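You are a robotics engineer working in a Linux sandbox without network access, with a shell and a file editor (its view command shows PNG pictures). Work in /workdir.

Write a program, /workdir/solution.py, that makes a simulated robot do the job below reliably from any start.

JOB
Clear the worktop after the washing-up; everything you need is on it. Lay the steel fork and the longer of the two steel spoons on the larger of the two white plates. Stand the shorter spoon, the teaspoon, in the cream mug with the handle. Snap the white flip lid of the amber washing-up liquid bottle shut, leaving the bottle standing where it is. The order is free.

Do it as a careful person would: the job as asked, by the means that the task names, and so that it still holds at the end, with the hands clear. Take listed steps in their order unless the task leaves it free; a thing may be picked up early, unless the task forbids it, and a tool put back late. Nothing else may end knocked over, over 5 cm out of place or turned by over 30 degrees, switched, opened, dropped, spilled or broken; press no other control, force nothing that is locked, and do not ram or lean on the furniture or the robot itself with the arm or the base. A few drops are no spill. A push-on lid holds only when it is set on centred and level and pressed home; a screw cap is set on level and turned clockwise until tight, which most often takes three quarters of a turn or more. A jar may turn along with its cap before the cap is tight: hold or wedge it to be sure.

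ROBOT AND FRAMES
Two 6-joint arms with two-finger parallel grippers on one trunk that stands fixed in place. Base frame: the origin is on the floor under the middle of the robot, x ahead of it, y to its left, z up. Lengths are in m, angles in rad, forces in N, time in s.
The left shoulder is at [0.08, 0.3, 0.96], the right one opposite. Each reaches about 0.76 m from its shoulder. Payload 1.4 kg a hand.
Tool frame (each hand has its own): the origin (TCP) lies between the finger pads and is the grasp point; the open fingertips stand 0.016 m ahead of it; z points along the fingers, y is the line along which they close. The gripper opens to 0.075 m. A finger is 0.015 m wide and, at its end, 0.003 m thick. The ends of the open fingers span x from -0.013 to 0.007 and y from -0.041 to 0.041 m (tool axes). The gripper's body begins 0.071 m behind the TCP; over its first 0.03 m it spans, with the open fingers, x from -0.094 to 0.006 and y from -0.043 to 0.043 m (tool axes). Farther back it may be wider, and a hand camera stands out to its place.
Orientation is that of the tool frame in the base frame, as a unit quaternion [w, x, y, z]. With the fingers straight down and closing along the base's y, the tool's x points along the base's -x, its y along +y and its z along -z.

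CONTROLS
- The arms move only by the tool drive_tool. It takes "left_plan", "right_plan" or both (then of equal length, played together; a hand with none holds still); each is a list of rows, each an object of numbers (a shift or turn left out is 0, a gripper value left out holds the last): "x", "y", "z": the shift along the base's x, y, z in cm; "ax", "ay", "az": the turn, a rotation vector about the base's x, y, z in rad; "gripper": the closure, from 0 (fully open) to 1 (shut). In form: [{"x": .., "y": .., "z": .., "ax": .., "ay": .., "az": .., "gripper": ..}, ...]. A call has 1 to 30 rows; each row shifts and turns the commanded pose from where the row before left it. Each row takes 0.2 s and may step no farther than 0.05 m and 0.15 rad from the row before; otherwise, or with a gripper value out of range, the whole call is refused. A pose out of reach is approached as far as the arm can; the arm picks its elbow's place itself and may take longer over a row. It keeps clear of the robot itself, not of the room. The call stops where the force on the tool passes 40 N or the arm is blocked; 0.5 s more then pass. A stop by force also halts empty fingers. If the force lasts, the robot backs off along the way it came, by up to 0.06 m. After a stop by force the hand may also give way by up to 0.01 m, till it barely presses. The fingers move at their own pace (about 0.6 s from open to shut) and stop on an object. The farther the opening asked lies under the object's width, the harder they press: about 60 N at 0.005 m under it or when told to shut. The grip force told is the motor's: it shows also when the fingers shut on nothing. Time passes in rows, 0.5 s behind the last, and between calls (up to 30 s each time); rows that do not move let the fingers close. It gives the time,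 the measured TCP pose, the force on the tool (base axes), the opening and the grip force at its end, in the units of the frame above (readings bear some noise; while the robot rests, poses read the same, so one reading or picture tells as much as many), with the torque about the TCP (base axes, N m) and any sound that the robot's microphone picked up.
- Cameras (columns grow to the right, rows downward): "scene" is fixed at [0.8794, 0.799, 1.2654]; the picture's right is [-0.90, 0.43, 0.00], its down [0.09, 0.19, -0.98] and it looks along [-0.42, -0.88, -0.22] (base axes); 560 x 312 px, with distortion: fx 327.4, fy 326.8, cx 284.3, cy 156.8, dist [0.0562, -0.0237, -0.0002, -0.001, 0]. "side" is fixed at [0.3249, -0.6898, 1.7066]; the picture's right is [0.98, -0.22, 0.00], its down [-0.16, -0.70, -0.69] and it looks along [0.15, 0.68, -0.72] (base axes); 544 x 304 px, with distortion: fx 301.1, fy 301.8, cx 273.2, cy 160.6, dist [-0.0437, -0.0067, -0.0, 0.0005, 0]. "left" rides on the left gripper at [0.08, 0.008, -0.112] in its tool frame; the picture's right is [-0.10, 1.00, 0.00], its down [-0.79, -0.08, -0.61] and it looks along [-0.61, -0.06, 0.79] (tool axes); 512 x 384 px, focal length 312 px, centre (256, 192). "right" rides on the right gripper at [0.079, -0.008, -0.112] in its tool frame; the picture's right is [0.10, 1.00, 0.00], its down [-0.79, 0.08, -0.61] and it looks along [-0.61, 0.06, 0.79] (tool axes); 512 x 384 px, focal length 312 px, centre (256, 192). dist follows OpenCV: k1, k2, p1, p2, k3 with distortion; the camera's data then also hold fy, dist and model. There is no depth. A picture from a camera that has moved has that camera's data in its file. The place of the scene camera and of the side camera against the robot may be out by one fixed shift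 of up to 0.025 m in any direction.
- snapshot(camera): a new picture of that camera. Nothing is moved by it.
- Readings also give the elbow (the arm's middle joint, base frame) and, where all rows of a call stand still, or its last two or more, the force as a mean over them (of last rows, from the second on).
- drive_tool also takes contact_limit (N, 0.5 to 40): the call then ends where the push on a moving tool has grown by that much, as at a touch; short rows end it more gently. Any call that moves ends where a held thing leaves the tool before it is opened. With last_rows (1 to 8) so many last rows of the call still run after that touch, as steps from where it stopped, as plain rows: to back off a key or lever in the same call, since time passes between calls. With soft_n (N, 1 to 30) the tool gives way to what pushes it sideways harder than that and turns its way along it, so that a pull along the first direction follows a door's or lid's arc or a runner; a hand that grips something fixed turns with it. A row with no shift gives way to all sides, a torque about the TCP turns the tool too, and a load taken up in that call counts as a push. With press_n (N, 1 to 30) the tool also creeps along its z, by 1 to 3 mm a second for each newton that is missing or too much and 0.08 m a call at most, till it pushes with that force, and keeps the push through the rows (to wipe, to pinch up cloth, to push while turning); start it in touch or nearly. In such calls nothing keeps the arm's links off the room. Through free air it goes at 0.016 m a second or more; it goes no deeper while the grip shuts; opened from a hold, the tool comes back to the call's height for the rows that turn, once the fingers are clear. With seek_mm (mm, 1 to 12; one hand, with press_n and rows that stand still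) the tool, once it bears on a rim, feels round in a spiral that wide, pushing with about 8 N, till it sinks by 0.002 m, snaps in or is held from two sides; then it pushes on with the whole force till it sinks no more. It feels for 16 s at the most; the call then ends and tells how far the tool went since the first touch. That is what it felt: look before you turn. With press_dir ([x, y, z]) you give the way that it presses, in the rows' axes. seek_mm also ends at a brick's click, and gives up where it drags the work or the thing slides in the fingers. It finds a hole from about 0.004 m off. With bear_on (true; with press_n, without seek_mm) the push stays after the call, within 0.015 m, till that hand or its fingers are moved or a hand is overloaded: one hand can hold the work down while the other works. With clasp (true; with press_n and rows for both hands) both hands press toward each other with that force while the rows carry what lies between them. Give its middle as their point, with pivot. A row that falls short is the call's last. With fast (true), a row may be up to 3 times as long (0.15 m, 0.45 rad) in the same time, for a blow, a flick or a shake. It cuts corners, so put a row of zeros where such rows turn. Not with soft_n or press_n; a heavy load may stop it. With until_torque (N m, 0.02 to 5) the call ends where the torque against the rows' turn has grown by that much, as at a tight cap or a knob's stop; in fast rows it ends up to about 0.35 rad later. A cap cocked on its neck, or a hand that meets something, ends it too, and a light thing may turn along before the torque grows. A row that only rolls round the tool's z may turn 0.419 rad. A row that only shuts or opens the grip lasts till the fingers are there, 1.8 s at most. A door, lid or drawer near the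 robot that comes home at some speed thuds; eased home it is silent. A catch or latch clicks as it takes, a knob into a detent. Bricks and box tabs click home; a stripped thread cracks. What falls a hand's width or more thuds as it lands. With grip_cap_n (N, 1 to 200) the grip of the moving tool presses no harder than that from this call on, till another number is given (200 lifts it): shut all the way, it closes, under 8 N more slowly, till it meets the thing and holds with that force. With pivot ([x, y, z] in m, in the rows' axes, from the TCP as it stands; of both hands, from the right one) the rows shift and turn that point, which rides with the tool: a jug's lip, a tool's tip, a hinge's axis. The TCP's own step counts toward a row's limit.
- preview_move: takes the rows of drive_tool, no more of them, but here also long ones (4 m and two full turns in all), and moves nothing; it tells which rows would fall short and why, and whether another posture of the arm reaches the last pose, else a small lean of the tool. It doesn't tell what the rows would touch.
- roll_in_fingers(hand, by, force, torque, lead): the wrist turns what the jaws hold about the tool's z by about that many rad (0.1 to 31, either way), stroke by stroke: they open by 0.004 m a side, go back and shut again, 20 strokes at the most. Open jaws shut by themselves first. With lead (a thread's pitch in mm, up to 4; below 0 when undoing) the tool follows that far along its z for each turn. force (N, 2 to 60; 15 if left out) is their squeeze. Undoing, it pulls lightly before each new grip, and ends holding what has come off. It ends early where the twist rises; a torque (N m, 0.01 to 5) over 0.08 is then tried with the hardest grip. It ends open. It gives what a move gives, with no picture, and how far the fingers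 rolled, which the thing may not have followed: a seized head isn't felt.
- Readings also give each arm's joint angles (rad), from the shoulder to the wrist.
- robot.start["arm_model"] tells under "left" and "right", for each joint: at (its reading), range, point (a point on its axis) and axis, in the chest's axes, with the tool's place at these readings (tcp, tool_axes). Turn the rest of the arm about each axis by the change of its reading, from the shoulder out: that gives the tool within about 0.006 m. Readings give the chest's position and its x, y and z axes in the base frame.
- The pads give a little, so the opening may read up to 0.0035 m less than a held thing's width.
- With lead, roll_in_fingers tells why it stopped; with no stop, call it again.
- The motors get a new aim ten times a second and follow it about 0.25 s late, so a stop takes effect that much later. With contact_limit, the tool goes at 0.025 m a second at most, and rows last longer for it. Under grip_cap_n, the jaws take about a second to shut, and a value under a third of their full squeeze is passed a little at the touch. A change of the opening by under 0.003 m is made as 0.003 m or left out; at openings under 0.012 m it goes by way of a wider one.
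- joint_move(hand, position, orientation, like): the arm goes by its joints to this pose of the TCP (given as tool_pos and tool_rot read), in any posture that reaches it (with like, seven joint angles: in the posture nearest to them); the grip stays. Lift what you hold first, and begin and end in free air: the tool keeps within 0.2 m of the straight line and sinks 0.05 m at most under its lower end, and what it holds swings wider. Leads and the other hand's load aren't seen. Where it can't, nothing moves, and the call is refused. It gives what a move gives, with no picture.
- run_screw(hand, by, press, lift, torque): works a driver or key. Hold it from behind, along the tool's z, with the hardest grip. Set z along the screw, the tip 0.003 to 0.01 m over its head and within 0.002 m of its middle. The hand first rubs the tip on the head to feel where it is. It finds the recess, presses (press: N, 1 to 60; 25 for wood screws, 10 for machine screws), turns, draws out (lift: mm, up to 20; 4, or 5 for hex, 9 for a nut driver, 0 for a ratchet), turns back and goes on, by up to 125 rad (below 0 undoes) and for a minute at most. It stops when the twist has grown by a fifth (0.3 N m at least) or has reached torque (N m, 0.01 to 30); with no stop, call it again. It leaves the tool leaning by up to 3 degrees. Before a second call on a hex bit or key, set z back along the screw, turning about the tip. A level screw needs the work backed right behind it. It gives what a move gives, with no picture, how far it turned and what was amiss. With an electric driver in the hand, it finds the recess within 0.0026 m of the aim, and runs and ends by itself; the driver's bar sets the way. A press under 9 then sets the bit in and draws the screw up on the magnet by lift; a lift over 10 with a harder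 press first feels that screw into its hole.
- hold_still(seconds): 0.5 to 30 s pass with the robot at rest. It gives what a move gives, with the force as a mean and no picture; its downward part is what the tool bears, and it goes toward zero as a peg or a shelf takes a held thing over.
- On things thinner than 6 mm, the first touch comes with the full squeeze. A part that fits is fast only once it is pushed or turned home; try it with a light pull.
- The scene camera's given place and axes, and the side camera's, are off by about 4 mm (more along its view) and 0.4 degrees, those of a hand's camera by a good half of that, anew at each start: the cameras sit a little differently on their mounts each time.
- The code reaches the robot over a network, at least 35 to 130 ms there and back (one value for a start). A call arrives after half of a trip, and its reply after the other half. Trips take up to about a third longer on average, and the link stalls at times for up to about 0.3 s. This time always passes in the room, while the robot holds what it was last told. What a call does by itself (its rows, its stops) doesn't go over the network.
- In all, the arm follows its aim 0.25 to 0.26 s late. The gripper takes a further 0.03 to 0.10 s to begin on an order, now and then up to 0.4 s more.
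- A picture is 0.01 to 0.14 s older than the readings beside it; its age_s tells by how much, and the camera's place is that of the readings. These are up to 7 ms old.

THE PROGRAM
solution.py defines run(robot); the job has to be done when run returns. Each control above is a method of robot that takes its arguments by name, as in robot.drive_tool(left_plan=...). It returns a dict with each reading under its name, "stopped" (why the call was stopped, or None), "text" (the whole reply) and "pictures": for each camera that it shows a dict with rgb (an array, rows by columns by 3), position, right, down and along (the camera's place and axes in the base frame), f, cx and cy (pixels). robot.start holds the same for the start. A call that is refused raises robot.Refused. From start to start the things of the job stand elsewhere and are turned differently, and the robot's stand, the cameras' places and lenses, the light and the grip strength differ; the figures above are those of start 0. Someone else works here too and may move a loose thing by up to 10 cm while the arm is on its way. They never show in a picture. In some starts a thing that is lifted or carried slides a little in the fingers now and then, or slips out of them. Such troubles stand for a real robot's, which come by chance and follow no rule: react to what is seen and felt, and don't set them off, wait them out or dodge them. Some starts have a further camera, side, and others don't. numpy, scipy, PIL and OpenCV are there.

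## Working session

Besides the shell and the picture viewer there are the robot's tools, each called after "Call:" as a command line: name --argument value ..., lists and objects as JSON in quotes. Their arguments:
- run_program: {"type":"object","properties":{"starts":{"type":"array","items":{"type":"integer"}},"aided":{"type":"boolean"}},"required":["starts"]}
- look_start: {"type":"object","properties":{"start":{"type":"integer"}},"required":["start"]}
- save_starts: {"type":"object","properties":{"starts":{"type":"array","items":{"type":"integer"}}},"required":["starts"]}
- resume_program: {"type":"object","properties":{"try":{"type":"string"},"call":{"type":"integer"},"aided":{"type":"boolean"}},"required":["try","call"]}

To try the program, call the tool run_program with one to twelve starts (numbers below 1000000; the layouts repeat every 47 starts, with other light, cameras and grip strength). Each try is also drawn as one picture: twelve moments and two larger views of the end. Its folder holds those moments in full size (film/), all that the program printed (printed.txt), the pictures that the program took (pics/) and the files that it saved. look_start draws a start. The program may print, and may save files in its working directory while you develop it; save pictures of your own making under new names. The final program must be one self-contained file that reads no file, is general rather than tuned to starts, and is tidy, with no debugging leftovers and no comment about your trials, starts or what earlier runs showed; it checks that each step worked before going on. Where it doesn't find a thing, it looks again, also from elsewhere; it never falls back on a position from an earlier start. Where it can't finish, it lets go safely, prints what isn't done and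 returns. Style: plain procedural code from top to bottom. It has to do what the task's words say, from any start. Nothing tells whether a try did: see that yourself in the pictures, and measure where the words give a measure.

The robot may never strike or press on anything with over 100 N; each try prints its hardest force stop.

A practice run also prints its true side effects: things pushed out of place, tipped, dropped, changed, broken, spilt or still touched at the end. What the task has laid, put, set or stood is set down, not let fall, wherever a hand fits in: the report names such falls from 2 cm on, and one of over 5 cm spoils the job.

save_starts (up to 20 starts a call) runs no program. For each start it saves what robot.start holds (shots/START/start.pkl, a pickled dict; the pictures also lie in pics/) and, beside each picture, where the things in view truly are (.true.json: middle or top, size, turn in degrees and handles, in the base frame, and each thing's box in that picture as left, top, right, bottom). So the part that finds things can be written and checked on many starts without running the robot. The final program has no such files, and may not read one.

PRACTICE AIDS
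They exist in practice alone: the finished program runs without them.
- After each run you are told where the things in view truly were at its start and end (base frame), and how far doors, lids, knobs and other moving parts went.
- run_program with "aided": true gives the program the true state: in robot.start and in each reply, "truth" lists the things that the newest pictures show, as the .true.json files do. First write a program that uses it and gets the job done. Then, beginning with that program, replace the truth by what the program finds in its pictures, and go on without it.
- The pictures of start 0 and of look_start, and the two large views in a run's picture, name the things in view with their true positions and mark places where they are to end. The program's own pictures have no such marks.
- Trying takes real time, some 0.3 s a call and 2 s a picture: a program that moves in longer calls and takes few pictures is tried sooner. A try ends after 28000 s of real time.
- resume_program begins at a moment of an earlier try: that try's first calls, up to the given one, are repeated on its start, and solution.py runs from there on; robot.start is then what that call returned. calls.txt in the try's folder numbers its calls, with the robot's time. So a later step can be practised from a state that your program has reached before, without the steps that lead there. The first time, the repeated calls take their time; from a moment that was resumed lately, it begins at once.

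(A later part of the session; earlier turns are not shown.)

```bash
cd /workdir && cat src/p4_cutlery.py src/p5_ways.py src/p6_things.py
```

```text
# ---------------------------------------------------------------- finding the cutlery

# Place along the piece, half width and height over the worktop, in millimetres, handle first.
SPOON_PROFILE = np.array([
    [-94.5, 3.5, 3], [-88, 6.3, 2.5], [-68, 6, 2], [-40, 5.4, 6], [-15, 4, 10.7], [12, 3, 15],
    [29, 3.7, 15.7], [34, 6, 14.5], [39, 12.5, 13], [47, 17.4, 11.4], [61, 20, 10.8],
    [75, 17.6, 11.3], [87, 12, 12.4], [94.5, 3.5, 13]])
FORK_PROFILE = np.array([
    [-97, 3.5, 3], [-92, 5.8, 2.7], [-72, 5.7, 2.4], [-45, 5, 5.8], [-16, 4, 9], [7, 3, 11.3],
    [16, 3.9, 11.2], [24, 7.5, 10], [35, 11.5, 7.3], [48, 12.5, 3], [60, 12.5, 1.8],
    [70, 12.3, 4.5], [84, 11.8, 12.8], [97, 11.3, 20.5]])
PROFILES = {"fork": FORK_PROFILE * 0.001, "spoon": SPOON_PROFILE * 0.001,
            "teaspoon": SPOON_PROFILE * 0.00074}


def edge_field(view, blur):
    """Strength times doubled direction of the picture's edges, and whether each pixel is free."""
    if blur not in view.setdefault("edges", {}):
        rows, columns = np.gradient(cv2.GaussianBlur(view["shade"], (0, 0), 0.7))
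        free = np.float32(view["free"] == 255)
        grain = cv2.medianBlur(cv2.convertScaleAbs(np.hypot(rows, columns), alpha=4000), 31) / 4000
        scale = free / (columns**2 + rows**2 + np.float32(np.clip(0.006 + 2.5 * grain, 0, 0.05)) ** 2)
        field = np.dstack([(rows**2 - columns**2) * scale, -2 * rows * columns * scale, free])
        view["edges"][blur] = cv2.GaussianBlur(field, (0, 0), blur)
    return view["edges"][blur]


def edge_support(views, strokes, blur):
    """How well the pictures show an edge along each stroke, from -1 to 1; 0 where none sees it."""
    total, weight = 0, 0.05
    for view in views:
        ends = project(view, strokes)
        x, y = np.moveaxis(ends[..., 1, :] - ends[..., 0, :], -1, 0)
        field = sample(edge_field(view, blur), 0.5 * (ends[..., 0, :] + ends[..., 1, :]))
        total += (x * x - y * y) * field[..., 0] + 2 * x * y * field[..., 1]
        weight += (x * x + y * y) * field[..., 2]
    return total / weight


def outline(profile):
    """Short strokes along both sides of a piece of cutlery, those of the handle first."""
    along = np.r_[np.linspace(profile[0, 0], profile[6, 0], 15)[:-1],
                  np.interp(np.linspace(6, 13, 15), np.arange(14), profile[:, 0])]
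    side = np.column_stack([np.interp(along, profile[:, 0], column) for column in profile.T])
    sides = np.stack([side, side * [1, -1, 1]], 1)
    return np.stack([sides[:-1], sides[1:]], 2).reshape(-1, 2, 3)


def ground(job, points):
    """How high the plate stands over the worktop under each point."""
    if "plate" not in job["things"]:
        return np.zeros(points.shape[:-1])
    out = norm(points[..., :2] - job["things"]["plate"]["pose"][:2])
    return np.interp(out, [0.07, 0.092, PLATE_RADIUS], [0.006, 0.0185, PLATE_RIM], right=0)


def resting(job, name, poses):
    """The poses with the lift and slope at which a piece rests there on the worktop or the plate."""
    profile, slopes, poses = PROFILES[name], np.float32(np.arange(-20, 21) * 0.015), poses * [1, 1, 1, 0, 0, 1]
    underside = np.maximum(profile[:, 2] - 0.6 * profile[:, 1], 0)
    hull = laid_at(np.stack([profile, profile * [1, -1, 1], profile * [1, 0, 0] + underside[:, None] * UP]), poses)
    needs = np.float32(ground(job, hull) + TOP - hull[..., 2]).max(1)
    lifts = (needs[:, None] - slopes[:, None] * np.float32(profile[:, 0])).max(-1)
    poses[:, 3], poses[:, 4] = lifts.min(-1), slopes[lifts.argmin(-1)]
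    return poses


def piece_scores(job, views, name, poses, blur):
    """How well both the handle and the head of a piece show at each pose."""
    strokes, scores = outline(PROFILES[name]), []
    for some in np.array_split(poses, len(poses) // 2000 + 1):
        support = edge_support(views, laid_at(strokes, resting(job, name, some)), blur)
        both = support.reshape(len(some), 2, -1).mean(-1)
        scores.append(0.5 * (both.min(-1) + both.mean(-1)))
    return np.concatenate(scores)


def surround(name, margin):
    """Points all round a piece of cutlery."""
    side = PROFILES[name] + [0, margin, 0]
    side[[0, -1]] += [[-margin, -margin, 0], [margin, -margin, 0]]
    return np.vstack([side, side * [1, -1, 1]])


def openness(job, views, points):
    """How surely each point lies over the plate's well or the bare worktop."""
    heights = ground(job, points)
    return np.maximum(colour_share(views, "bare", points), (heights > 0) & (heights < 0.02))


def apartness(job, views, name, poses):
    """How far a piece at each pose is set off from its ground and from the other pieces, from 0 to 1."""
    spines = laid_at(PROFILES[name] * [1, 0, 1], poses)
    around = openness(job, views, laid_at(surround(name, 0.008), poses)).mean(-1)
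    apart = np.clip((around - colour_share(views, "bare", spines).mean(-1)) / 0.4, 0, 1)
    lines = np.linspace(spines[:, 0, :2], spines[:, -1, :2], 20, axis=1)
    for other in PROFILES.keys() & job["things"].keys() - {name}:
        taken = np.linspace(*laid_at(PROFILES[other][[0, -1]] * [1, 0, 1], job["things"][other]["pose"]), 60)
        apart *= (KDTree(taken[:, :2]).query(lines)[0] < 0.009).mean(-1) < 0.35
    return apart


def handle_spots(job, views, near, reach):
    """Places and headings, seen from above, where edges on the ground run one way for a stretch."""
    points = map_points(TOP + 0.006, 0.003)
    points[..., 2] += ground(job, points)
    total, weight = 0, 1.0
    for view in views:
        pixels = project(view, points)
        field = sample(edge_field(view, 1.5), pixels)
        edge = field[..., 0] + 1j * field[..., 1]
        ahead = onto_level(view, pixels + level(np.angle(edge) / 2)[..., :2], points[..., 2:])
        nearness = norm(points - view["place"]) ** -2
        total += nearness * np.abs(edge) * np.exp(2j * heading(ahead - points))
        weight += nearness * field[..., 2]
    fused = ndimage.gaussian_filter(total / weight, 1.5) * (norm(points[..., :2] - near[:2]) < reach)
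    fused *= ndimage.uniform_filter(openness(job, views, points), 13)
    best = np.argsort(-np.abs(fused), axis=None)[:min(3500, (np.abs(fused) > 0.06).sum() + 1)]
    return points.reshape(-1, 3)[best], np.angle(fused).ravel()[best] / 2


def refine_piece(job, views, name, poses):
    """The best poses near the given ones, and their scores."""
    for blur, step in ((3.0, 0.003), (1.5, 0.0015), (0.6, 0.0007)):
        poses, scores = climb(lambda tried: piece_scores(job, views, name, tried, blur), poses,
                              step * np.array([1, 1, 14, 0, 0, 40]), 6)
    return resting(job, name, poses), scores


def find_piece(job, views, name, near, reach):
    """The pose within reach of a place at which a piece's outline fits best, and its score.
    A piece is a little likelier at the very place, and face up."""
    spots, ways = handle_spots(job, views, near, reach)
    pick, flip, swing, roll = combinations(np.arange(len(spots)), [0, np.pi], np.radians([-8, 0, 8]), [0, np.pi])
    facing = ways[pick] + flip + swing
    poses = flat_poses(spots[pick] + 0.45 * PROFILES[name][-1, 0] * level(facing), facing)
    poses[:, 5] = roll
    scores = piece_scores(job, views, name, poses, 3.0) * (0.5 + apartness(job, views, name, poses))
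    poses, starts = poses[np.argsort(-scores)], []
    while len(poses) and len(starts) < 36:
        starts.append(poses[0])
        turned = np.abs(wrap(poses - poses[0]))[:, [2, 5]].sum(-1)
        poses = poses[norm(poses[:, :2] - poses[0, :2]) + 0.05 * turned > 0.025]
    poses, scores = refine_piece(job, views, name, np.array(starts))
    scores *= apartness(job, views, name, poses)
    scores += 0.1 * np.exp(-(norm(poses[:, :2] - near[:2]) / 0.05) ** 2) + 0.03 * (np.cos(poses[:, 5]) - 1)
    global DBG; DBG = poses, scores  #DBG
    return poses[scores.argmax()], scores.max()


def find_leaning_handle(views, mug):
    """The top of the spoon handle that best fits leaning on the mug's rim from inside, and its score."""
    middle = np.r_[mug[:2], TOP + MUG_RIM]
    lean, skew, out = combinations(np.radians(np.arange(0, 360, 1.5)), np.radians(np.arange(-45, 46, 15)),
                                   [-0.012, 0, 0.012, 0.024])
    rests = middle + 0.034 * level(lean)
    ways = rests - np.r_[mug[:2], TOP + MUG_FLOOR] + out[:, None] * level(lean + skew)
    spines = rests[:, None] + np.linspace(-0.05, 0.025, 13)[:, None] * (ways / norm(ways)[:, None])[:, None]
    widths = np.linspace(0.0023, 0.0045, 13)[:, None] * level(lean[:, None, None] + [[-np.pi / 2], [np.pi / 2]])
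    sides = spines[:, None] + widths
    strokes, total, count = np.stack([sides[:, :, :-1], sides[:, :, 1:]], -2), 0, 8
    for view in views:
        through = onto_level(view, project(view, strokes[..., 0, :]), middle[2])
        shown = (strokes[..., 0, 2] > middle[2]) | (norm(through - middle) < 0.035)
        total += (shown * edge_support([view], strokes, 0.6)).sum((1, 2))
        count += shown.sum((1, 2))
    return spines[np.argmax(total / count), -1], np.max(total / count)


# ---------------------------------------------------------------- keeping clear of things

# Balls that cover the hand: x, y and z in the tool's frame, and the radius.
FINGER_BALLS = np.array([[0.001, 0.001, 0.01, 0.005], [-0.003, 0.0, -0.002, 0.009],
                         [-0.01, 0.001, -0.02, 0.016], [-0.008, 0.008, -0.046, 0.02],
                         [-0.04, 0.004, -0.046, 0.02], [-0.074, 0.002, -0.048, 0.018]])
HAND_BALLS = np.array([[x, y, -0.078, 0.022] for x in (-0.012, -0.044, -0.076) for y in (-0.03, 0.03)]
                      + [[-0.044, 0, -0.125, 0.034], [-0.044, 0, -0.166, 0.04],
                         [0.085, 0, -0.118, 0.025], [0.04, 0, -0.115, 0.014]])
LINK_RADIUS = 0.044
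NARROW = 0.026
# Upright posts and tubes that cover each thing: x and y in its own frame, height of the top,
# outer and inner radius.
POSTS = {"plate": [[0, 0, PLATE_RIM, PLATE_RADIUS, 0.09]], "mug": [[0, 0, MUG_RIM, MUG_RADIUS, 0.034]],
         "bottle": [[0, 0, 0.17, 0.04, 0], [0, 0, 0.235, 0.022, 0]],
         "spray": [[-0.036, 0, 0.135, 0.022, 0], [-0.016, 0, 0.16, 0.028, 0], [0, 0, 0.175, 0.03, 0],
                   [0.016, 0, 0.16, 0.028, 0], [0.036, 0, 0.135, 0.022, 0], [-0.053, 0, 0.27, 0.015, 0],
                   [-0.028, 0, 0.27, 0.017, 0], [0, 0, 0.27, 0.023, 0], [0.029, 0, 0.262, 0.015, 0]],
         **{name: [[x, 0, z + 0.001, y, 0] for x, y, z in outline(profile)[::2, 1]]
            for name, profile in PROFILES.items()}}


def piece_frame(poses):
    """Frames of pieces at poses without roll."""
    x, y, facing, lift, slope = np.moveaxis(poses[..., :5], -1, 0)
    axes = turn(facing[..., None] * UP) @ turn(slope[..., None] * [0, -1.0, 0])
    return frame(np.stack([x, y, TOP + lift], -1), axes)


def post_gaps(job, points, skip):
    """Distance of each point from the nearest of all known things but some."""
    gaps = np.full(points.shape[:-1], 1.0)
    for name, thing in job["things"].items():
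        own = np.array(POSTS[name])
        near = norm(points[..., :2] - thing["pose"][:2]) < 0.25
        near &= (points[..., 2] < TOP + own[:, 2].max() + 0.12) & (name not in skip)
        handle = [[*place, 0.018, 0] for place in thing.get("handle", [])]
        posts = np.array([*np.column_stack([laid_at(own[:, :3], thing["pose"]), own[:, 3:]]), *handle])
        away = points[near][:, None] - posts[:, :3]
        out = norm(away[..., :2])
        aside = out - np.clip(out, posts[:, 4], posts[:, 3])
        gaps[near] = np.minimum(gaps[near], np.hypot(aside, np.maximum(away[..., 2], 0)).min(-1))
    return gaps


def clearance(job, hand, joints, width, skip=(), load=None):
    """Least gap that an arm leaves to the worktop and to things; its load, a piece's name and frame
    in the hand, needs half as much. To work on the skipped things, the fingertips may come down."""
    fingers = (FINGER_BALLS + [0, width / 2, 0, 0])[:, None] * [[1, 1, 1, 1], [1, -1, 1, 1]]
    balls = np.vstack([fingers.reshape(-1, 4), HAND_BALLS])
    tools, points = true_tool(job, hand, joints), forward(job["arms"][hand], joints)[2]
    links = np.concatenate([np.linspace(points[..., 2, :], points[..., 3, :], 5, axis=-2),
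                            points[..., 4:5, :]], -2)
    centres = np.concatenate([carried(tools, balls[:, :3]), links], -2)
    radii = np.r_[balls[:, 3], [LINK_RADIUS] * 6]
    gaps = [post_gaps(job, centres, skip) - radii, (centres[..., 2] - TOP - radii)[..., 6 * bool(skip):]]
    if load:
        profile = PROFILES[load[0]]
        spine = carried(tools @ load[1], profile * [1, 0, 1])
        gaps.append(2 * (np.minimum(post_gaps(job, spine, skip), spine[..., 2] - TOP) - 0.6 * profile[:, 1]))
    return np.concatenate(gaps, -1).min(-1)


def strain(job, hand, tools, *body):
    """How near each tool frame is to the arm's limits and to things; infinite where too near."""
    joints, slack = joints_for(job, hand, tools)
    costs, within = np.full(slack.shape, np.inf), slack > 0.04
    if within.any():
        batches = np.array_split(joints[within], within.sum() // 500 + 1)
        gaps = np.concatenate([clearance(job, hand, some, *body) for some in batches])
        costs[within] = np.where(gaps > 0.004, 0.03 / slack[within] + 0.012 / (gaps + 1e-9), np.inf)
    return costs


def station(job, hand, swing, reach, height, tilt, twist=0.0):
    """Tool frames by swing away from the robot's middle, reach, height over the worktop, tilt and
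    twist of the fingers, the angles in degrees."""
    swing, reach, height, tilt, twist = np.broadcast_arrays(swing, reach, height, tilt, twist)
    ahead = SIDE[hand] * np.radians(swing)
    place = reach[..., None] * level(ahead) + (TOP + height[..., None]) * UP
    twisted = turn(-SIDE[hand] * np.radians(twist)[..., None] * UP)
    return frame(job["arms"][hand]["points"][0] * [1, 1, 0] + place,
                 tool_axes(ahead, np.radians(tilt)) @ twisted)


def travel(job, hand, tool, load=None):
    """Go to a tool frame through free air, by a detour if need be; tell whether it got there."""
    first, last = job["arms"][hand]["aim"], joints_for(job, hand, tool)[0]
    swing, reach, height = combinations(np.arange(-55, 40, 15), [0.2, 0.3, 0.42], [0.12, 0.2, 0.28])
    detours = np.column_stack(combinations([0, -0.14, -0.07, 0.07], [0, -0.08, 0.08],
                                           [0, 0.015, 0.03, 0.06, 0.12]))
    vias, slack = joints_for(job, hand, np.concatenate([
        frame(detours) @ true_tool(job, hand, 0.5 * (first + last)),
        station(job, hand, swing, reach, height, 280 * height - 18)]))
    vias[:, 5] = 0.5 * (first[5] + last[5])
    vias = np.vstack([0.5 * (first + last), vias[slack > 0.04]])
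    paths = np.concatenate([np.linspace(first, vias, 12, axis=1), np.linspace(vias, last, 12, axis=1)], 1)
    gaps = clearance(job, hand, paths, job["now"][hand + "_width"], (), load)
    costs = norm(np.diff(paths, axis=1)).sum(-1) + (np.maximum(0.035 - gaps, 0) ** 2).sum(-1) / 0.025**2
    costs[gaps.min(-1) < min(0.005, gaps[0, 0] - 0.002)] = np.inf
    return np.isfinite(costs.min()) and follow(job, hand, paths[costs.argmin()], 0.02 if load else 0.03)


def park(job, hand):
    """Take a hand out of the way, clear of the worktop."""
    rest = station(job, hand, 35, 0.2, 0.15, 20)
    if norm(parts(tool_now(job, hand) - rest)[0]) > 0.03:
        travel(job, hand, rest)


def make_way(job, hand):
    park(job, "right" if hand == "left" else "left")


def look_at(job, hand, points, others=(), load=None, from_above=5):
    """Take a picture that shows the points well, from another place than the other views."""
    arm = job["arms"][hand]
    bearing = SIDE[hand] * np.degrees(heading(points.mean(0) - arm["points"][0]))
    swing, reach, height, tilt = combinations(
        np.clip(bearing + np.arange(-24, 25, 8), -50, 35), np.arange(0.2, 0.58, 0.06),
        np.arange(0.1, 0.33, 0.035), np.arange(0, 85, 8))
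    tools = station(job, hand, swing, reach, height, tilt)
    mounted = dict(job["views"][0], place=arm["camera"], axes=arm["camera_axes"])
    width = job["now"][hand + "_width"]
    free = cv2.blur(free_of_fingers(arm, mounted, width), (31, 31), borderType=cv2.BORDER_CONSTANT)
    shown = sample(free, project(mounted, carried(np.linalg.inv(tools), points))).mean(-1) / 255
    eyes = carried(tools, arm["camera"][None])[:, 0]
    sight = eyes - points.mean(0)
    costs = 6 * (1 - shown) + 3 * np.maximum(norm(sight), 0.22) - from_above * sight[:, 2] / norm(sight)
    for view in others:
        costs += 1.5 * np.exp(-(norm(eyes - view["place"]) / 0.08) ** 2)
    costs += strain(job, hand, tools, width, (), load)
    travel(job, hand, tools[costs.argmin()], load)
    return look(job, hand)


# ---------------------------------------------------------------- knowing where things are

# Stations from which each hand looks the worktop over.
SURVEY = np.array([(22, 0.22, 0.165, 16, 0), (-6, 0.22, 0.165, 16, 0), (-34, 0.25, 0.175, 18, 0),
                   (-36, 0.29, 0.22, 33, 25), (-10, 0.25, 0.22, 33, 0), (18, 0.26, 0.22, 33, -20)])
SURVEY_SHIFTS = np.array([(0, 0, 0, 0, 0), (12, 0.04, 0, 4, 0), (-10, 0.06, 0.01, 5, 0)])
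ANYWHERE = np.zeros(2), 2.0
SOLIDS = ("plate", "mug", "bottle", "spray")


def note(job, name, views, near, reach):
    """Search the views for a thing near a place, note its pose and tell whether it was found."""
    if name in PROFILES:
        pose, score = find_piece(job, views, name, near, reach)
    elif name == "spray":
        pose, score = find_spray(views)
    else:
        pose, score = find_solid(views, name, near, reach)
    dbg_note(job, name, pose, score, len(views))  #DBG
    if score < (0.38 if name in PROFILES else 0.22):
        return False
    job["things"][name] = {"pose": pose, "views": list(views)}
    if name == "mug":
        job["things"][name]["handle"] = find_mug_handle(views, pose)
    return True


def survey(job, wanted):
    """Look the whole worktop over with both hands, again from elsewhere while wanted things are missing."""
    first = len(job["views"])
    for change in SURVEY_SHIFTS:
        for hand in HANDS:
            make_way(job, hand)
            set_width(job, hand, 0)
            for settings in SURVEY + change:
                travel(job, hand, station(job, hand, *settings))
                look(job, hand)
        views = job["views"][first:]
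        for name in SOLIDS:
            if name not in job["things"]:
                note(job, name, views, *ANYWHERE)
        clearness = {name: find_piece(job, views, name, *ANYWHERE)[1] for name in PROFILES if name not in job["things"]}
        for name in sorted(clearness, key=clearness.get, reverse=True):
            note(job, name, views, *ANYWHERE)
        if job["things"].keys() >= set(wanted):
            return True
    return False


def landmarks(name, pose):
    """Points that a view of the whole thing shows."""
    if name in PROFILES:
        return laid_at(outline(PROFILES[name])[::2, 0], pose)
    angle, height, radius = np.transpose(SILHOUETTES[name][2])[:3]
    return laid_at(radius[:, None] * level(np.radians(angle + 180) - pose[2]) + height[:, None] * UP, pose)


def confirm(job, name, view, needed=0.15):
    """Tell whether a new view agrees with a thing's noted place, and if so refine its pose.
    A view that shows less than the needed share of that place does not."""
    thing = job["things"][name]
    views, pose = thing["views"] + [view], thing["pose"]
    if name in PROFILES:
        pose = refine_piece(job, views, name, pose[None])[0][0]
        score = edge_support([view], laid_at(outline(PROFILES[name]), pose), 1.5).mean()
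    else:
        pose = refine_solid(views, name, pose[None], True)[0][0]
        score = silhouette_scores([view], name, pose[None], 0.004, True)[0] / 1.5
    seen = sample(view["free"], project(view, landmarks(name, pose))).mean() / 255
    dbg_confirm(job, name, pose, thing["pose"], seen, score)  #DBG
    if seen < 0.15:
        return seen >= needed
    if score > 0.2 * seen:
        thing.update(pose=pose, views=views)
    return score > 0.2 * seen


def find_again(job, hand, name, near, load=None):
    """Search for a thing round a place, with ever more views, and tell whether it was found."""
    job["things"].pop(name, None)
    views, around = [], level(np.linspace(0, 2 * np.pi, 12, endpoint=False))
    for attempt in range(5):
        views.append(look_at(job, hand, np.r_[near[:2], TOP] + (0.09 + 0.02 * attempt) * around, views, load))
        if attempt >= 2 and note(job, name, views, near, 0.22):
            return True
    return False


def check_place(job, hand, name, load=None):
    """Look at a thing afresh, and search for it if it has been moved."""
    pose = job["things"][name]["pose"]
    view = look_at(job, hand, landmarks(name, pose), load=load)
    return confirm(job, name, view) or find_again(job, hand, name, pose, load)


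def nearer_hand(job, name):
    """The hand on a thing's side of the worktop, with the other one out of its way."""
    hand = "left" if job["things"][name]["pose"][1] > 0 else "right"
    make_way(job, hand)
    return hand
```

```bash
cd /workdir && cat src/p7_handling.py src/p8_lid.py src/p9_run.py
```

```text
# ---------------------------------------------------------------- planning grasps and goals

# Places along each handle where it may be pinched, the best first.
GRIP_AT = {"fork": [-0.014, -0.034, 0.004], "spoon": [-0.01, -0.032, 0.008, 0.022], "teaspoon": [-0.014, -0.021, -0.028]}
HOVERS, CARRY = (0.075, 0.055, 0.04), 0.045


def grasps(name):
    """Tool frames, in a piece's frame, that pinch its handle with the fingertips on the worktop,
    and how awkward each is."""
    along, flip, tilt, bank = combinations(GRIP_AT[name], [0, np.pi], np.radians(np.arange(-30, 41, 10)),
                                           np.radians([-22, -15, -9, -4, 0, 4, 9, 15, 22]))
    axes, profile = tool_axes(flip, tilt, bank), PROFILES[name]
    pinches = np.column_stack([along, 0 * along, np.interp(along, profile[:, 0], profile[:, 2])])
    tips = pinches - pinches[:, 2:] * axes[..., 2] / axes[:, 2:, 2]
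    awkward = 1.5 * tilt**2 + 30 * bank**2 + 25 * np.abs(along - along[0]) + (0.005 / pinches[:, 2]) ** 2
    return frame(tips - axes @ FINGERTIP, axes), awkward


def lying(job, name):
    """The frame that a piece would have face up where it lies."""
    return piece_frame(resting(job, name, job["things"][name]["pose"][None] * [1, 1, 1, 0, 0, 0])[0])


def crowding(job, name, frames, skip):
    """How near a piece comes to other things in each frame; infinite where too near."""
    profile = PROFILES[name]
    gaps = (post_gaps(job, carried(frames, profile * [1, 0, 0]), skip) - profile[:, 1]).min(-1)
    return np.where(gaps > 0.002, 0.008 / (gaps + 1e-9), np.inf)


def plate_goals(job, name):
    """Frames of a piece over the plate and lying on it beside its middle, and their costs."""
    facing, aside = combinations(np.radians(np.arange(0, 360, 15)), [-0.046, -0.034, -0.022, 0.022, 0.034, 0.046])
    middles = job["things"]["plate"]["pose"][:2] + aside[:, None] * level(facing + np.pi / 2)[:, :2]
    poses = resting(job, name, flat_poses(middles, facing))
    ends = piece_frame(poses)
    costs = 40 * np.abs(aside) + crowding(job, name, ends, (name, "plate"))
    return raised(piece_frame(flat_poses(middles, facing)), CARRY), ends, costs


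def mug_goals(job, name):
    """Frames of a piece hanging over the mug and standing in it, and their costs."""
    facing, lean, gap = combinations(np.radians(np.arange(90, 271, 10)), np.radians([0, 8, 15, 22]), [0.003, 0.009])
    axes = turn(facing[:, None] * UP) @ turn((np.pi / 2 - lean)[:, None] * [0, 1.0, 0])
    foot = np.r_[job["things"]["mug"]["pose"][:2], TOP] - axes @ (PROFILES[name][-1] * [1, 0, 0.7])
    inside = 0.045 * np.tan(lean)[:, None] * level(facing) + (MUG_FLOOR + gap[:, None]) * UP
    return frame(foot + (MUG_RIM + 0.018) * UP, axes), frame(foot + inside, axes), 6 * (lean - 0.15) ** 2 + 60 * gap


def hover_costs(job, hand, tools):
    """The cost of hovering with open fingers at each of the distances from the tool frames."""
    return np.array([0.3 * strain(job, hand, backed(tools, distance), FULL_WIDTH) + 25 * (HOVERS[0] - distance)
                     for distance in HOVERS])


def taking_costs(job, hand, name, tools):
    """The cost of taking a piece at each of the tool frames."""
    skip = (name, "plate") if carried(tools, FINGERTIP[None])[..., 2].min() > TOP + 0.005 else (name,)
    return (strain(job, hand, tools, NARROW, skip) + hover_costs(job, hand, tools).min(0)
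            + 0.3 * strain(job, hand, raised(tools, CARRY), 0, skip))


def goal_costs(job, hand, name, grasp, goals, start):
    """The cost of bringing a piece, held by a grasp, from a tool frame to each of its goals."""
    overs, ends, costs = goals
    way = joints_for(job, hand, overs @ grasp)[0] - joints_for(job, hand, start)[0]
    return (costs + 0.2 * norm(way) + 0.5 * strain(job, hand, overs @ grasp, 0, (name,))
            + strain(job, hand, ends @ grasp, NARROW, (name,)))


def plans(job, name, goals):
    """Pairs of hand and grasp that can take a piece, and the cost of each for every goal."""
    (choices, awkward), pairs, costs = grasps(name), [None], [goals[2] + np.inf]
    tools = lying(job, name) @ choices
    for hand in HANDS:
        taking = awkward + taking_costs(job, hand, name, tools)
        for k in np.argsort(taking)[:min(90, np.isfinite(taking).sum())]:
            pairs.append((hand, choices[k]))
            costs.append(taking[k] + goal_costs(job, hand, name, choices[k], goals, tools[k]))
    return pairs, np.array(costs)


def on_worktop(job, points):
    """Tell whether each set of points lies on the worktop: behind its front edge, and mostly where
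    it looks bare or where its speckle has tied two views."""
    views, spots = job["views"], []
    for a, b, pixels, others in job["ties"]:
        sound = norm(tie_equations(views[a], views[b], pixels, others)[0]) < 3
        spots.extend(onto_level(views[a], pixels[sound], TOP))
    spots = np.reshape(spots or [9, 9, 9], (-1, 3))
    bare = (KDTree(spots).query(points)[0] < 0.025) | (colour_share(views[:12], "bare", points) > 0.4)
    return (points[..., 0].min(-1) > np.percentile(spots[:, 0], 1) + 0.015) & (bare.mean(-1) > 0.85)


def worktop_goals(job, name, near):
    """Frames of a piece over and on free parts of the worktop near a place, and their costs."""
    x, y, facing = combinations(np.arange(-0.15, 0.13, 0.03), np.arange(-0.2, 0.21, 0.05), np.arange(0, 360, 15))
    ends = piece_frame(flat_poses(near[:2] + np.column_stack([x, y]), np.radians(facing)))
    costs = 4 * np.hypot(x, y) + 2 * crowding(job, name, ends, (name,))
    costs[~on_worktop(job, carried(ends, surround(name, 0.01) * [1, 1, 0]))] = np.inf
    keep = np.argsort(costs)[:min(600, np.isfinite(costs).sum() + 1)]
    return raised(ends[keep], CARRY), ends[keep], costs[keep]


def onward_costs(job, name, frames, goals):
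    """The least cost of taking a piece from each frame and bringing it to one of the goals, at once
    or by way of another of the frames."""
    (choices, awkward), costs = grasps(name), []
    for hand in HANDS:
        placing = awkward + [goal_costs(job, hand, name, grasp, goals, goals[0] @ grasp).min() for grasp in choices]
        costs += [placing[k] + taking_costs(job, hand, name, frames @ choices[k]) for k in np.argsort(placing)[:24]]
    apart = 2 * norm(frames[:, None, :3, 0] - frames[:, :3, 0]) + 20 * norm(frames[:, None, :3, 3] - frames[:, :3, 3])
    return (np.min(costs, axis=0) + 2 * apart + 4 * (apart > 0)).min(-1)


def goals_of(job, name):
    return mug_goals(job, name) if name == "teaspoon" else plate_goals(job, name)


def room_costs(job, name, ends):
    """How costly it is to lay the piece that is still to come opposite each of the frames."""
    other = "fork" if name == "spoon" else "spoon"
    if name == "teaspoon" or other not in job["things"] or on_plate(job, other):
        return 0
    goals, middle = plate_goals(job, other), job["things"]["plate"]["pose"][:2]
    sides = heading(ends[:, None, :2, 3] - middle) - heading(goals[1][:, :2, 3] - middle)
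    return np.where(np.cos(sides) < -0.95, plans(job, other, goals)[1].min(0), 9).min(-1)


def choose_move(job, name):
    """A hand and grasp for a piece, or None, and its goals: those of the job or, where these are
    hard to reach, places on the worktop from which they are easier."""
    overs, ends, costs = goals = goals_of(job, name)
    direct = overs, ends, costs + room_costs(job, name, ends)
    pairs, totals = plans(job, name, direct)
    least = totals.min() - direct[2].min()
    if not least < 6:
        overs, ends, costs = worktop_goals(job, name, job["things"][name]["pose"])
        halfway = overs, ends, costs + onward_costs(job, name, ends, goals)
        others, sums = plans(job, name, halfway)
        if not least < sums.min():
            return others[sums.min(-1).argmin()], halfway, None
    return pairs[totals.min(-1).argmin()], direct, "mug" if name == "teaspoon" else "plate"


# ---------------------------------------------------------------- handling the cutlery

def holding(job, hand):
    """Tell whether the shut fingers have something between them."""
    return set_width(job, hand, 0) > 0.0006


def withdraw(job, hand, tool):
    """Let go and draw the fingers back from a tool frame."""
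    set_width(job, hand, NARROW)
    move_to(job, hand, backed(tool, HOVERS[hover_costs(job, hand, tool[None]).argmin()]))


def pick_up(job, hand, name, grasp):
    """Pinch a piece's handle and lift it; tell whether it is in the hand."""
    tool = lying(job, name) @ grasp
    hover = HOVERS[hover_costs(job, hand, tool[None]).argmin()]
    set_width(job, hand, 0)
    if not travel(job, hand, backed(tool, hover)):
        return False
    st(job, hand, "hover", backed(tool, hover))  #DBG
    set_width(job, hand, FULL_WIDTH)
    if not confirm(job, name, look(job, hand), 0):
        return False
    tool = lying(job, name) @ grasp
    set_width(job, hand, NARROW)
    if (move_to(job, hand, backed(tool, 0.02)) and settle(job, hand, backed(tool, 0.02))
            and confirm(job, name, look(job, hand), 0)):
        st(job, hand, "near", backed(tool, 0.02))  #DBG
        shift(job, hand, 0.026 * tool[:3, 2])
        st(job, hand, "down", tool)  #DBG
        if holding(job, hand) and move_to(job, hand, raised(tool, CARRY), 0.01) and holding(job, hand):
            st(job, hand, "lifted", raised(tool, CARRY)); inhand(job, hand, name, grasp)  #DBG
            return True
    st(job, hand, "MISSED", tool)  #DBG
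    withdraw(job, hand, tool)
    return False


def deliver(job, hand, name, grasp, goals, target):
    """Carry the piece in the hand to the best of its goals and set it down there. The plate or mug
    that is the target is looked at on the way. Return the frame at which the piece was let go."""
    load = name, np.linalg.inv(grasp)
    for attempt in range(5):
        costs = goal_costs(job, hand, name, grasp, goals, tool_now(job, hand))
        over, end = goals[0][costs.argmin()] @ grasp, goals[1][costs.argmin()] @ grasp
        there = np.isfinite(costs.min()) and travel(job, hand, over, load) and settle(job, hand, over)
        st(job, hand, "over", over); inhand(job, hand, name, grasp)  #DBG
        if there and (not target or confirm(job, target, look(job, hand), 0)) and holding(job, hand):
            low = raised(end, 0.006)
            there = move_to(job, hand, low, 0.01) and settle(job, hand, low)
            st(job, hand, "low", low); inhand(job, hand, name, grasp)  #DBG
            if there and (not target or confirm(job, target, look(job, hand), 0)):
                shift(job, hand, -0.006 * UP)
                st(job, hand, "end", end)  #DBG
                withdraw(job, hand, end)
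                return end @ load[1]
            move_to(job, hand, over, 0.01)
        if not holding(job, hand):
            break
        if target and attempt < 3 and check_place(job, hand, target, load):
            goals = goals_of(job, name)
        else:
            goals, target = worktop_goals(job, name, parts(tool_now(job, hand))[0]), None
    return tool_now(job, hand) @ load[1]


def on_plate(job, name):
    """Tell whether a piece is known to lie on the plate with its whole length."""
    return name in job["things"] and ground(job, laid_at(surround(name, 0), job["things"][name]["pose"])).all()


def stands_in_mug(job, hand):
    """Look whether a spoon stands in the mug."""
    mug, views = job["things"]["mug"], []
    for count in range(5):
        views.append(look_at(job, hand, landmarks("mug", mug["pose"]) + 0.02 * UP, views))
        if count >= 2:
            mug["pose"] = find_solid(views, "mug", mug["pose"], 0.12)[0]
            top, score = find_leaning_handle(views, mug["pose"])
            print("in mug", round(float(score), 2), top, len(job["views"])); tr(job, "teaspoon")  #DBG
            if score > 0.22:
                mug["handle"] = np.vstack([mug["handle"], top + 0.015 * UP])
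                return True
    return False


def put_away(job, name):
    """Bring a piece of cutlery to its place, again if need be; tell whether it was seen there."""
    home = "mug" if name == "teaspoon" else "plate"
    for _ in range(8):
        if not (job["things"].keys() >= {name, home} or survey(job, [name, home])):
            return False
        if home == "plate" and on_plate(job, name):
            return True
        choice, goals, target = choose_move(job, name)
        if not choice:
            return False
        (hand, grasp), place = choice, job["things"][name]["pose"]
        print("==", name, hand, gdesc(grasp), target)  #DBG
        make_way(job, hand)
        if target == "mug" and not check_place(job, hand, "mug"):
            continue
        if pick_up(job, hand, name, grasp):
            del job["things"][name]
            place = parts(deliver(job, hand, name, grasp, goals, target))[0]
            set_width(job, hand, 0)
            if target == "mug" and "mug" in job["things"] and stands_in_mug(job, hand):
                return True
        set_width(job, hand, 0)
        find_again(job, hand, name, place)
    return home == "plate" and on_plate(job, name)


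# ---------------------------------------------------------------- the flip lid

CAP_RADIUS, CAP_FOOT, CAP_TOP, LID_THICKNESS = 0.0157, 0.1845, 0.1955, 0.008
LID_LANDMARKS = np.array([[0, y, z] for y, z in ((-0.03, 0.235), (0, 0.235), (0.03, 0.235), (0, CAP_TOP),
                                                 (-0.04, 0.135), (0.04, 0.135), (0, 0.005))])
# The spot under the fingers that works the lid, and its ways: distance back from the cap's middle
# against the shutting direction, and height over the cap. A lid that shuts toward the arm is drawn.
PAD = np.array([0.0075, 0.0, 0.006])
SWEEP = [(0.05, 0.048), (0.05, 0.022), (0.034, 0.022), (0.018, 0.022), (0.0, 0.021)]
DRAW = [(0.024, 0.048), (0.024, 0.035), (0.016, 0.03), (0.008, 0.026), (0.0, 0.021)]


def cap_shift(view, bottle):
    """By how much, across the line of sight, a view shows the cap off its noted place, and how well."""
    towards = heading(view["place"][:2] - bottle[:2])
    shoulder = np.hypot(0.021 * np.sin(towards - bottle[2]), 0.016 * np.cos(towards - bottle[2]))
    arc = CAP_RADIUS * level(np.radians([-75, -40, -12, 12, 40, 75]))
    strokes = [pair + z * UP for pair in np.stack([arc[:-1], arc[1:]], 1) for z in (CAP_FOOT, CAP_TOP)]
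    for side in (-1, 1):
        for line in ([[0, side * CAP_RADIUS, CAP_FOOT], [0, side * CAP_RADIUS, CAP_TOP]],
                     [[0, side * shoulder, 0.172], [0, side * 0.0112, CAP_FOOT - 0.001]]):
            points = np.linspace(*line, 4)
            strokes.extend(np.stack([points[:-1], points[1:]], 1))
    probes = np.array([[[0.011, y, CAP_FOOT + z] for z in (-0.004, 0.004)] for y in (-0.007, 0, 0.007)])
    aside, lift = combinations(np.arange(-0.012, 0.0121, 0.0005), np.arange(-0.01, 0.0101, 0.0005))
    shifts = aside[:, None] * level(towards + np.pi / 2) + lift[:, None] * UP
    poses = np.column_stack([bottle[:2] + shifts[:, :2], 0 * lift + towards, lift, 0 * lift, 0 * lift])
    amber = sample(view["amber"], project(view, laid_at(probes, poses))).mean(1) @ [1, -1] / 255
    scores = 0.7 * edge_support([view], laid_at(np.array(strokes), poses), 1.0).mean(-1) + 0.3 * amber
    return shifts[scores.argmax()], scores.max()


def lid_scores(view, cap, settings):
    """How well a view shows the lid's silhouette at each setting of shutting direction and angle."""
    hinges = frame(cap, turn(settings[:, :1] * UP)) @ frame([-CAP_RADIUS, 0, 0])
    lids = hinges @ frame(np.zeros(3), turn(settings[:, 1:] * [0, -1.0, 0])) @ frame([CAP_RADIUS, 0, 0])
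    ring = level(np.linspace(0, 2 * np.pi, 25))
    eyes = carried(np.linalg.inv(lids), view["place"][None])[:, 0]
    outer = (eyes @ (ring[:-1] + ring[1:]).T > 0) != (eyes[:, 2:] > 0)
    rims = CAP_RADIUS * np.stack([ring[:-1], ring[1:]], 1) + LID_THICKNESS * outer[..., None, None] * UP
    strokes = carried(lids[:, None], rims)
    clear = strokes[..., 2].mean(-1) > cap[2] + 0.004
    return (edge_support([view], strokes, 1.0) * clear).sum(-1) / clear.sum(-1)


def read_lid(views, bottle):
    """The direction in which the lid shuts, the angle at which it stands, and how sure that is."""
    settings = np.radians(np.column_stack(combinations(np.arange(0, 360, 6), np.arange(0, 131, 5))))
    scores, count = np.zeros(len(settings)), 0
    for view in views:
        offset, fit = cap_shift(view, bottle)
        if fit > 0.4:
            scores += lid_scores(view, np.r_[bottle[:2], TOP + CAP_TOP] + offset, settings)
            count += 1
    global DBG; DBG = settings, scores / max(count, 1)  #DBG
    return *settings[scores.argmax()], scores.max() / max(count, 1)


def view_lid(job, hand):
    """Pictures of the bottle's top from two places with each hand, the given one last."""
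    points = laid_at(LID_LANDMARKS, job["things"]["bottle"]["pose"] * [1, 1, 0, 0, 0, 0])
    views = []
    for each in sorted(HANDS, key=hand.__eq__):
        make_way(job, each)
        set_width(job, each, 0)
        for _ in range(2):
            views.append(look_at(job, each, points, views, from_above=1))
    return views


def flat_tool(job, hand, pad, pitch):
    """A tool frame that has the pad under the fingers at a place and the fingers pitched down from
    level, as far as that is in reach; a pitch is kept the more, the greater it is."""
    out = heading(pad - job["arms"][hand]["points"][0])
    less, short = combinations(np.radians(np.arange(0, 20)), np.arange(0, 0.021, 0.002))
    axes = tool_axes(out, np.pi / 2 - pitch + less)
    tools = frame(pad - short[:, None] * level(out) - axes @ PAD, axes)
    beyond = np.maximum(0.06 - joints_for(job, hand, tools)[1], 0)
    return tools[np.argmin((0.7 + 12 * pitch) * less + 20 * short + 50 * beyond)]


def press_home(job, hand, cap, pitch):
    """Press ever harder on the lid till it clicks; stop at once if the fingers are not on it."""
    clicks = job["clicks"]
    for count in range(24):
        pad = carried(tool_now(job, hand), PAD[None])[0] - cap
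        dbg_lid(job, hand, "press", cap)  #DBG
        if job["clicks"] > clicks or pad[2] < LID_THICKNESS - 0.007 or norm(pad[:2]) > 0.02:
            break
        depth = 0.003 if count < 9 else 0.007
        if not creep(job, hand, flat_tool(job, hand, cap + (pad[2] - depth) * UP, pitch)):
            break
    return job["clicks"] > clicks


def stroke_lid(job, hand, direction):
    """Sweep the lid down with the underside of the fingers and press it; tell whether it clicked."""
    bottle = job["things"]["bottle"]["pose"]
    cap = np.r_[bottle[:2], TOP + CAP_TOP]
    out = level(heading(cap - job["arms"][hand]["points"][0]))
    away = out @ level(direction)
    pitch = 0.04 + 0.08 * away
    ready = flat_tool(job, hand, cap - 0.09 * out + 0.045 * UP, 0.35)
    set_width(job, hand, 0.01)
    if not (travel(job, hand, ready) and settle(job, hand, ready)):
        return False
    offset, fit = cap_shift(look(job, hand), bottle)
    print("cap shift", offset.round(4), round(float(fit), 2), "away", round(float(away), 2))  #DBG
    if fit < 0.38:
        return False
    cap += offset
    for back, height in SWEEP if away > -0.4 else DRAW:
        tool = flat_tool(job, hand, cap - back * level(direction) + height * UP, pitch)
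        going = creep(job, hand, tool) and settle(job, hand, tool, 0.003, 0.015)
        dbg_lid(job, hand, (back, height), cap)  #DBG
        if not going:
            break
    clicked = going and press_home(job, hand, cap, pitch)
    pad = carried(tool_now(job, hand), PAD[None])[0]
    follow(job, hand, joints_for(job, hand, np.array([
        flat_tool(job, hand, np.r_[pad[:2], cap[2] + 0.055], pitch), ready]))[0], 0.01)
    dbg_lid(job, hand, "back", cap)  #DBG
    return clicked


def shut_lid(job):
    """Snap the bottle's lid shut; tell whether it was heard to click and is seen to be shut."""
    direction, clicked = None, False
    for attempt in range(5):
        if not ("bottle" in job["things"] or survey(job, ["bottle"])):
            return False
        hand = nearer_hand(job, "bottle")
        bottle, views = job["things"]["bottle"], view_lid(job, hand)
        if sum(confirm(job, "bottle", view) for view in views) < 3:
            find_again(job, hand, "bottle", bottle["pose"])
            continue
        seen_direction, angle, sureness = read_lid(views, bottle["pose"])
        print("lid", np.degrees([seen_direction, angle]).round(), round(float(sureness), 2), len(job["views"])); dbg_lidtruth(job)  #DBG
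        if clicked and angle < np.radians(20):
            return True
        if direction is None or angle > np.radians(30):
            direction = seen_direction
        if attempt < 4:
            clicked = stroke_lid(job, hand, direction) or clicked
    return False


# ---------------------------------------------------------------- the job

def begin(robot):
    """Set up what the program knows and draw both hands back and up from the worktop's edge."""
    job = {"robot": robot, "now": robot.start, "views": [], "ties": [], "things": {}, "clicks": 0,
           "arms": {hand: describe_arm(robot.start, hand) for hand in HANDS}}
    for hand in HANDS:
        way = parts(tool_now(job, hand))[0] - job["arms"][hand]["points"][0]
        swing = SIDE[hand] * np.degrees(heading(way))
        move_to(job, hand, station(job, hand, swing, 0.2, 0.13, 10), 0.03)
    return job


def run(robot):
    job = begin(robot)
    survey(job, [*SOLIDS, *PROFILES])
    done = {"the lid is shut": shut_lid(job)}
    for name in ("fork", "spoon"):
        done[f"the {name} is on the plate"] = put_away(job, name)
    done["the teaspoon is in the mug"] = put_away(job, "teaspoon")
    for hand in HANDS:
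        park(job, hand)
    for step, worked in done.items():
        print("Done:" if worked else "Not done:", step)
```

```bash
cd /workdir && cat src/dbg.py src/dev.py ed.py
```

```text
np.set_printoptions(suppress=True,linewidth=200,precision=3)
_TN={'plate':'dinner plate','spray':'spray bottle','bottle':'washing-up liquid'};_LN='flip lid of the washing-up liquid'
def _T(job): return getattr(job.get('robot'),'truth',{})
def _n(job): return len(getattr(job.get('robot'),'log',[0]))-1
def mm(v): return (np.asarray(v)*1000).round().astype(int)
def st(job,hand,tag,tool):
    n=job['now'];t=tool_now(job,hand)
    print(' ',tag,f'c{_n(job)}','tipz',mm(carried(t,FINGERTIP[None])[0,2]-TOP),'err',mm((t-tool)[:3,3]),np.degrees(turn_vector(t[:3,:3]@tool[:3,:3].T)).round(1),'F',np.round(n[hand+'_contact_force']),'w',n[hand+'_width'],n[hand+'_grasp_force'])
def tr(job,name):
    t=_T(job).get(name)
    if t: print('   truth',name,t['centre'],t.get('yaw'),t.get('tilt'),t.get('foot_top_z'))
def inhand(job,hand,name,grasp):
    if _T(job):
        job['robot'].snapshot(camera='scene')
        t=_T(job).get(name);f=tool_now(job,hand)@np.linalg.inv(grasp)
        print('    inhand',mm(carried(np.linalg.inv(f),np.array([t['centre']]))[0]),t.get('tilt'),np.degrees(np.arccos(f[2,2])).round())
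def gdesc(g):
    z=g[:3,2];f=g[0,0]>0;return f"{'B' if f else 'H'} t{np.degrees(np.arcsin(z[0]*(-1 if f else 1))):.0f} b{np.degrees(np.arcsin(g[2,1])):.0f} s{g[0,3]*1000:.0f}"
def dbg_note(job,name,pose,score,n):
    t=_T(job).get(_TN.get(name,name));print('note',name,pose.round(3),round(float(score),2),f'v{len(job["views"])-n}+{n}',*(('truth',t['centre'],t.get('yaw'),t.get('tilt')) if t else ()))
def dbg_confirm(job,name,pose,old,seen,score):
    print('  confirm',name,f'v{len(job["views"])-1}',mm(pose-old)[:3],'seen',round(float(seen),2),'score',round(float(score/(seen+1e-6)),2))
def dbg_lid(job,hand,tag,cap):
    if _T(job): job['robot'].snapshot(camera='scene')
    t=_T(job).get(_LN);tl=tool_now(job,hand);a=true_tool(job,hand,job['arms'][hand]['aim'])
    print('  ',tag,f'c{_n(job)}','pad',mm(carried(tl,PAD[None])[0]-cap),'aim',mm(carried(a,PAD[None])[0]-cap),'pitch',np.degrees(np.arcsin(-tl[2,2])).round(1),'F',np.round(job['now'][hand+'_contact_force']),*((t['now'],mm(t['pivot'])) if t else ()))
def dbg_lidtruth(job):
    t=_T(job).get(_LN)
    if t: d=np.cross(UP,t['axis']);print('   truth lid',np.degrees(heading(d)).round()%360,t['now'],'cap err',mm(job['things']['bottle']['pose'][:2]-(t['pivot']+.016*d/norm(d))[:2]))

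import pickle as _pk, time as _tm, traceback as _tb, builtins as _bi
class _Rec:
    def __init__(s, r): s.r=r; s.start=r.start; s.Refused=r.Refused; s.log=[('start',{},dict(r.start))]; s.truth={}; s._t(r.start)
    def _t(s,o):
        for t in o.get('truth',[]):
            if 'centre' in t: s.truth[t['name']]=t
    def __getattr__(s, n):
        def f(**k):
            o=getattr(s.r,n)(**k); s.log.append((n,k,o)); s._t(o)
            if o.get('stopped') or o.get('heard'): print('  !!call',len(s.log)-1,o.get('stopped'),o.get('heard'))
            return o
        return f
_run=run
def run(robot):
    r=_Rec(robot)
    try: _run(r)
    except Exception: print(_tb.format_exc()); raise
    finally: _pk.dump(r.log,open('log.pkl','wb'))
_dbg=open('dbg.txt','w')
def print(*a):
    _bi.print(*a,file=_dbg,flush=True)
    if str(a[0]).startswith('Not done'): _bi.print(*a)
def ed(p,*pairs):
    p='/workdir/src/'+p;import glob;p=glob.glob(p+'*')[0];s=open(p).read()
    for a,b in zip(pairs[::2],pairs[1::2]):
        assert s.count(a)==1,(p,a,s.count(a));s=s.replace(a,b)
    open(p,'w').write(s)
def fn(p,name,text):
    import glob,re;p=glob.glob('/workdir/src/'+p+'*')[0];s=open(p).read()
    i=s.index('def '+name+'(');m=re.search(r'\n\n\n\S',s[i:]);j=i+m.start()+1 if m else len(s)
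    open(p,'w').write(s[:i]+text.strip('\n')+'\n'+s[j:] if text else s[:i]+s[j+2:])
```

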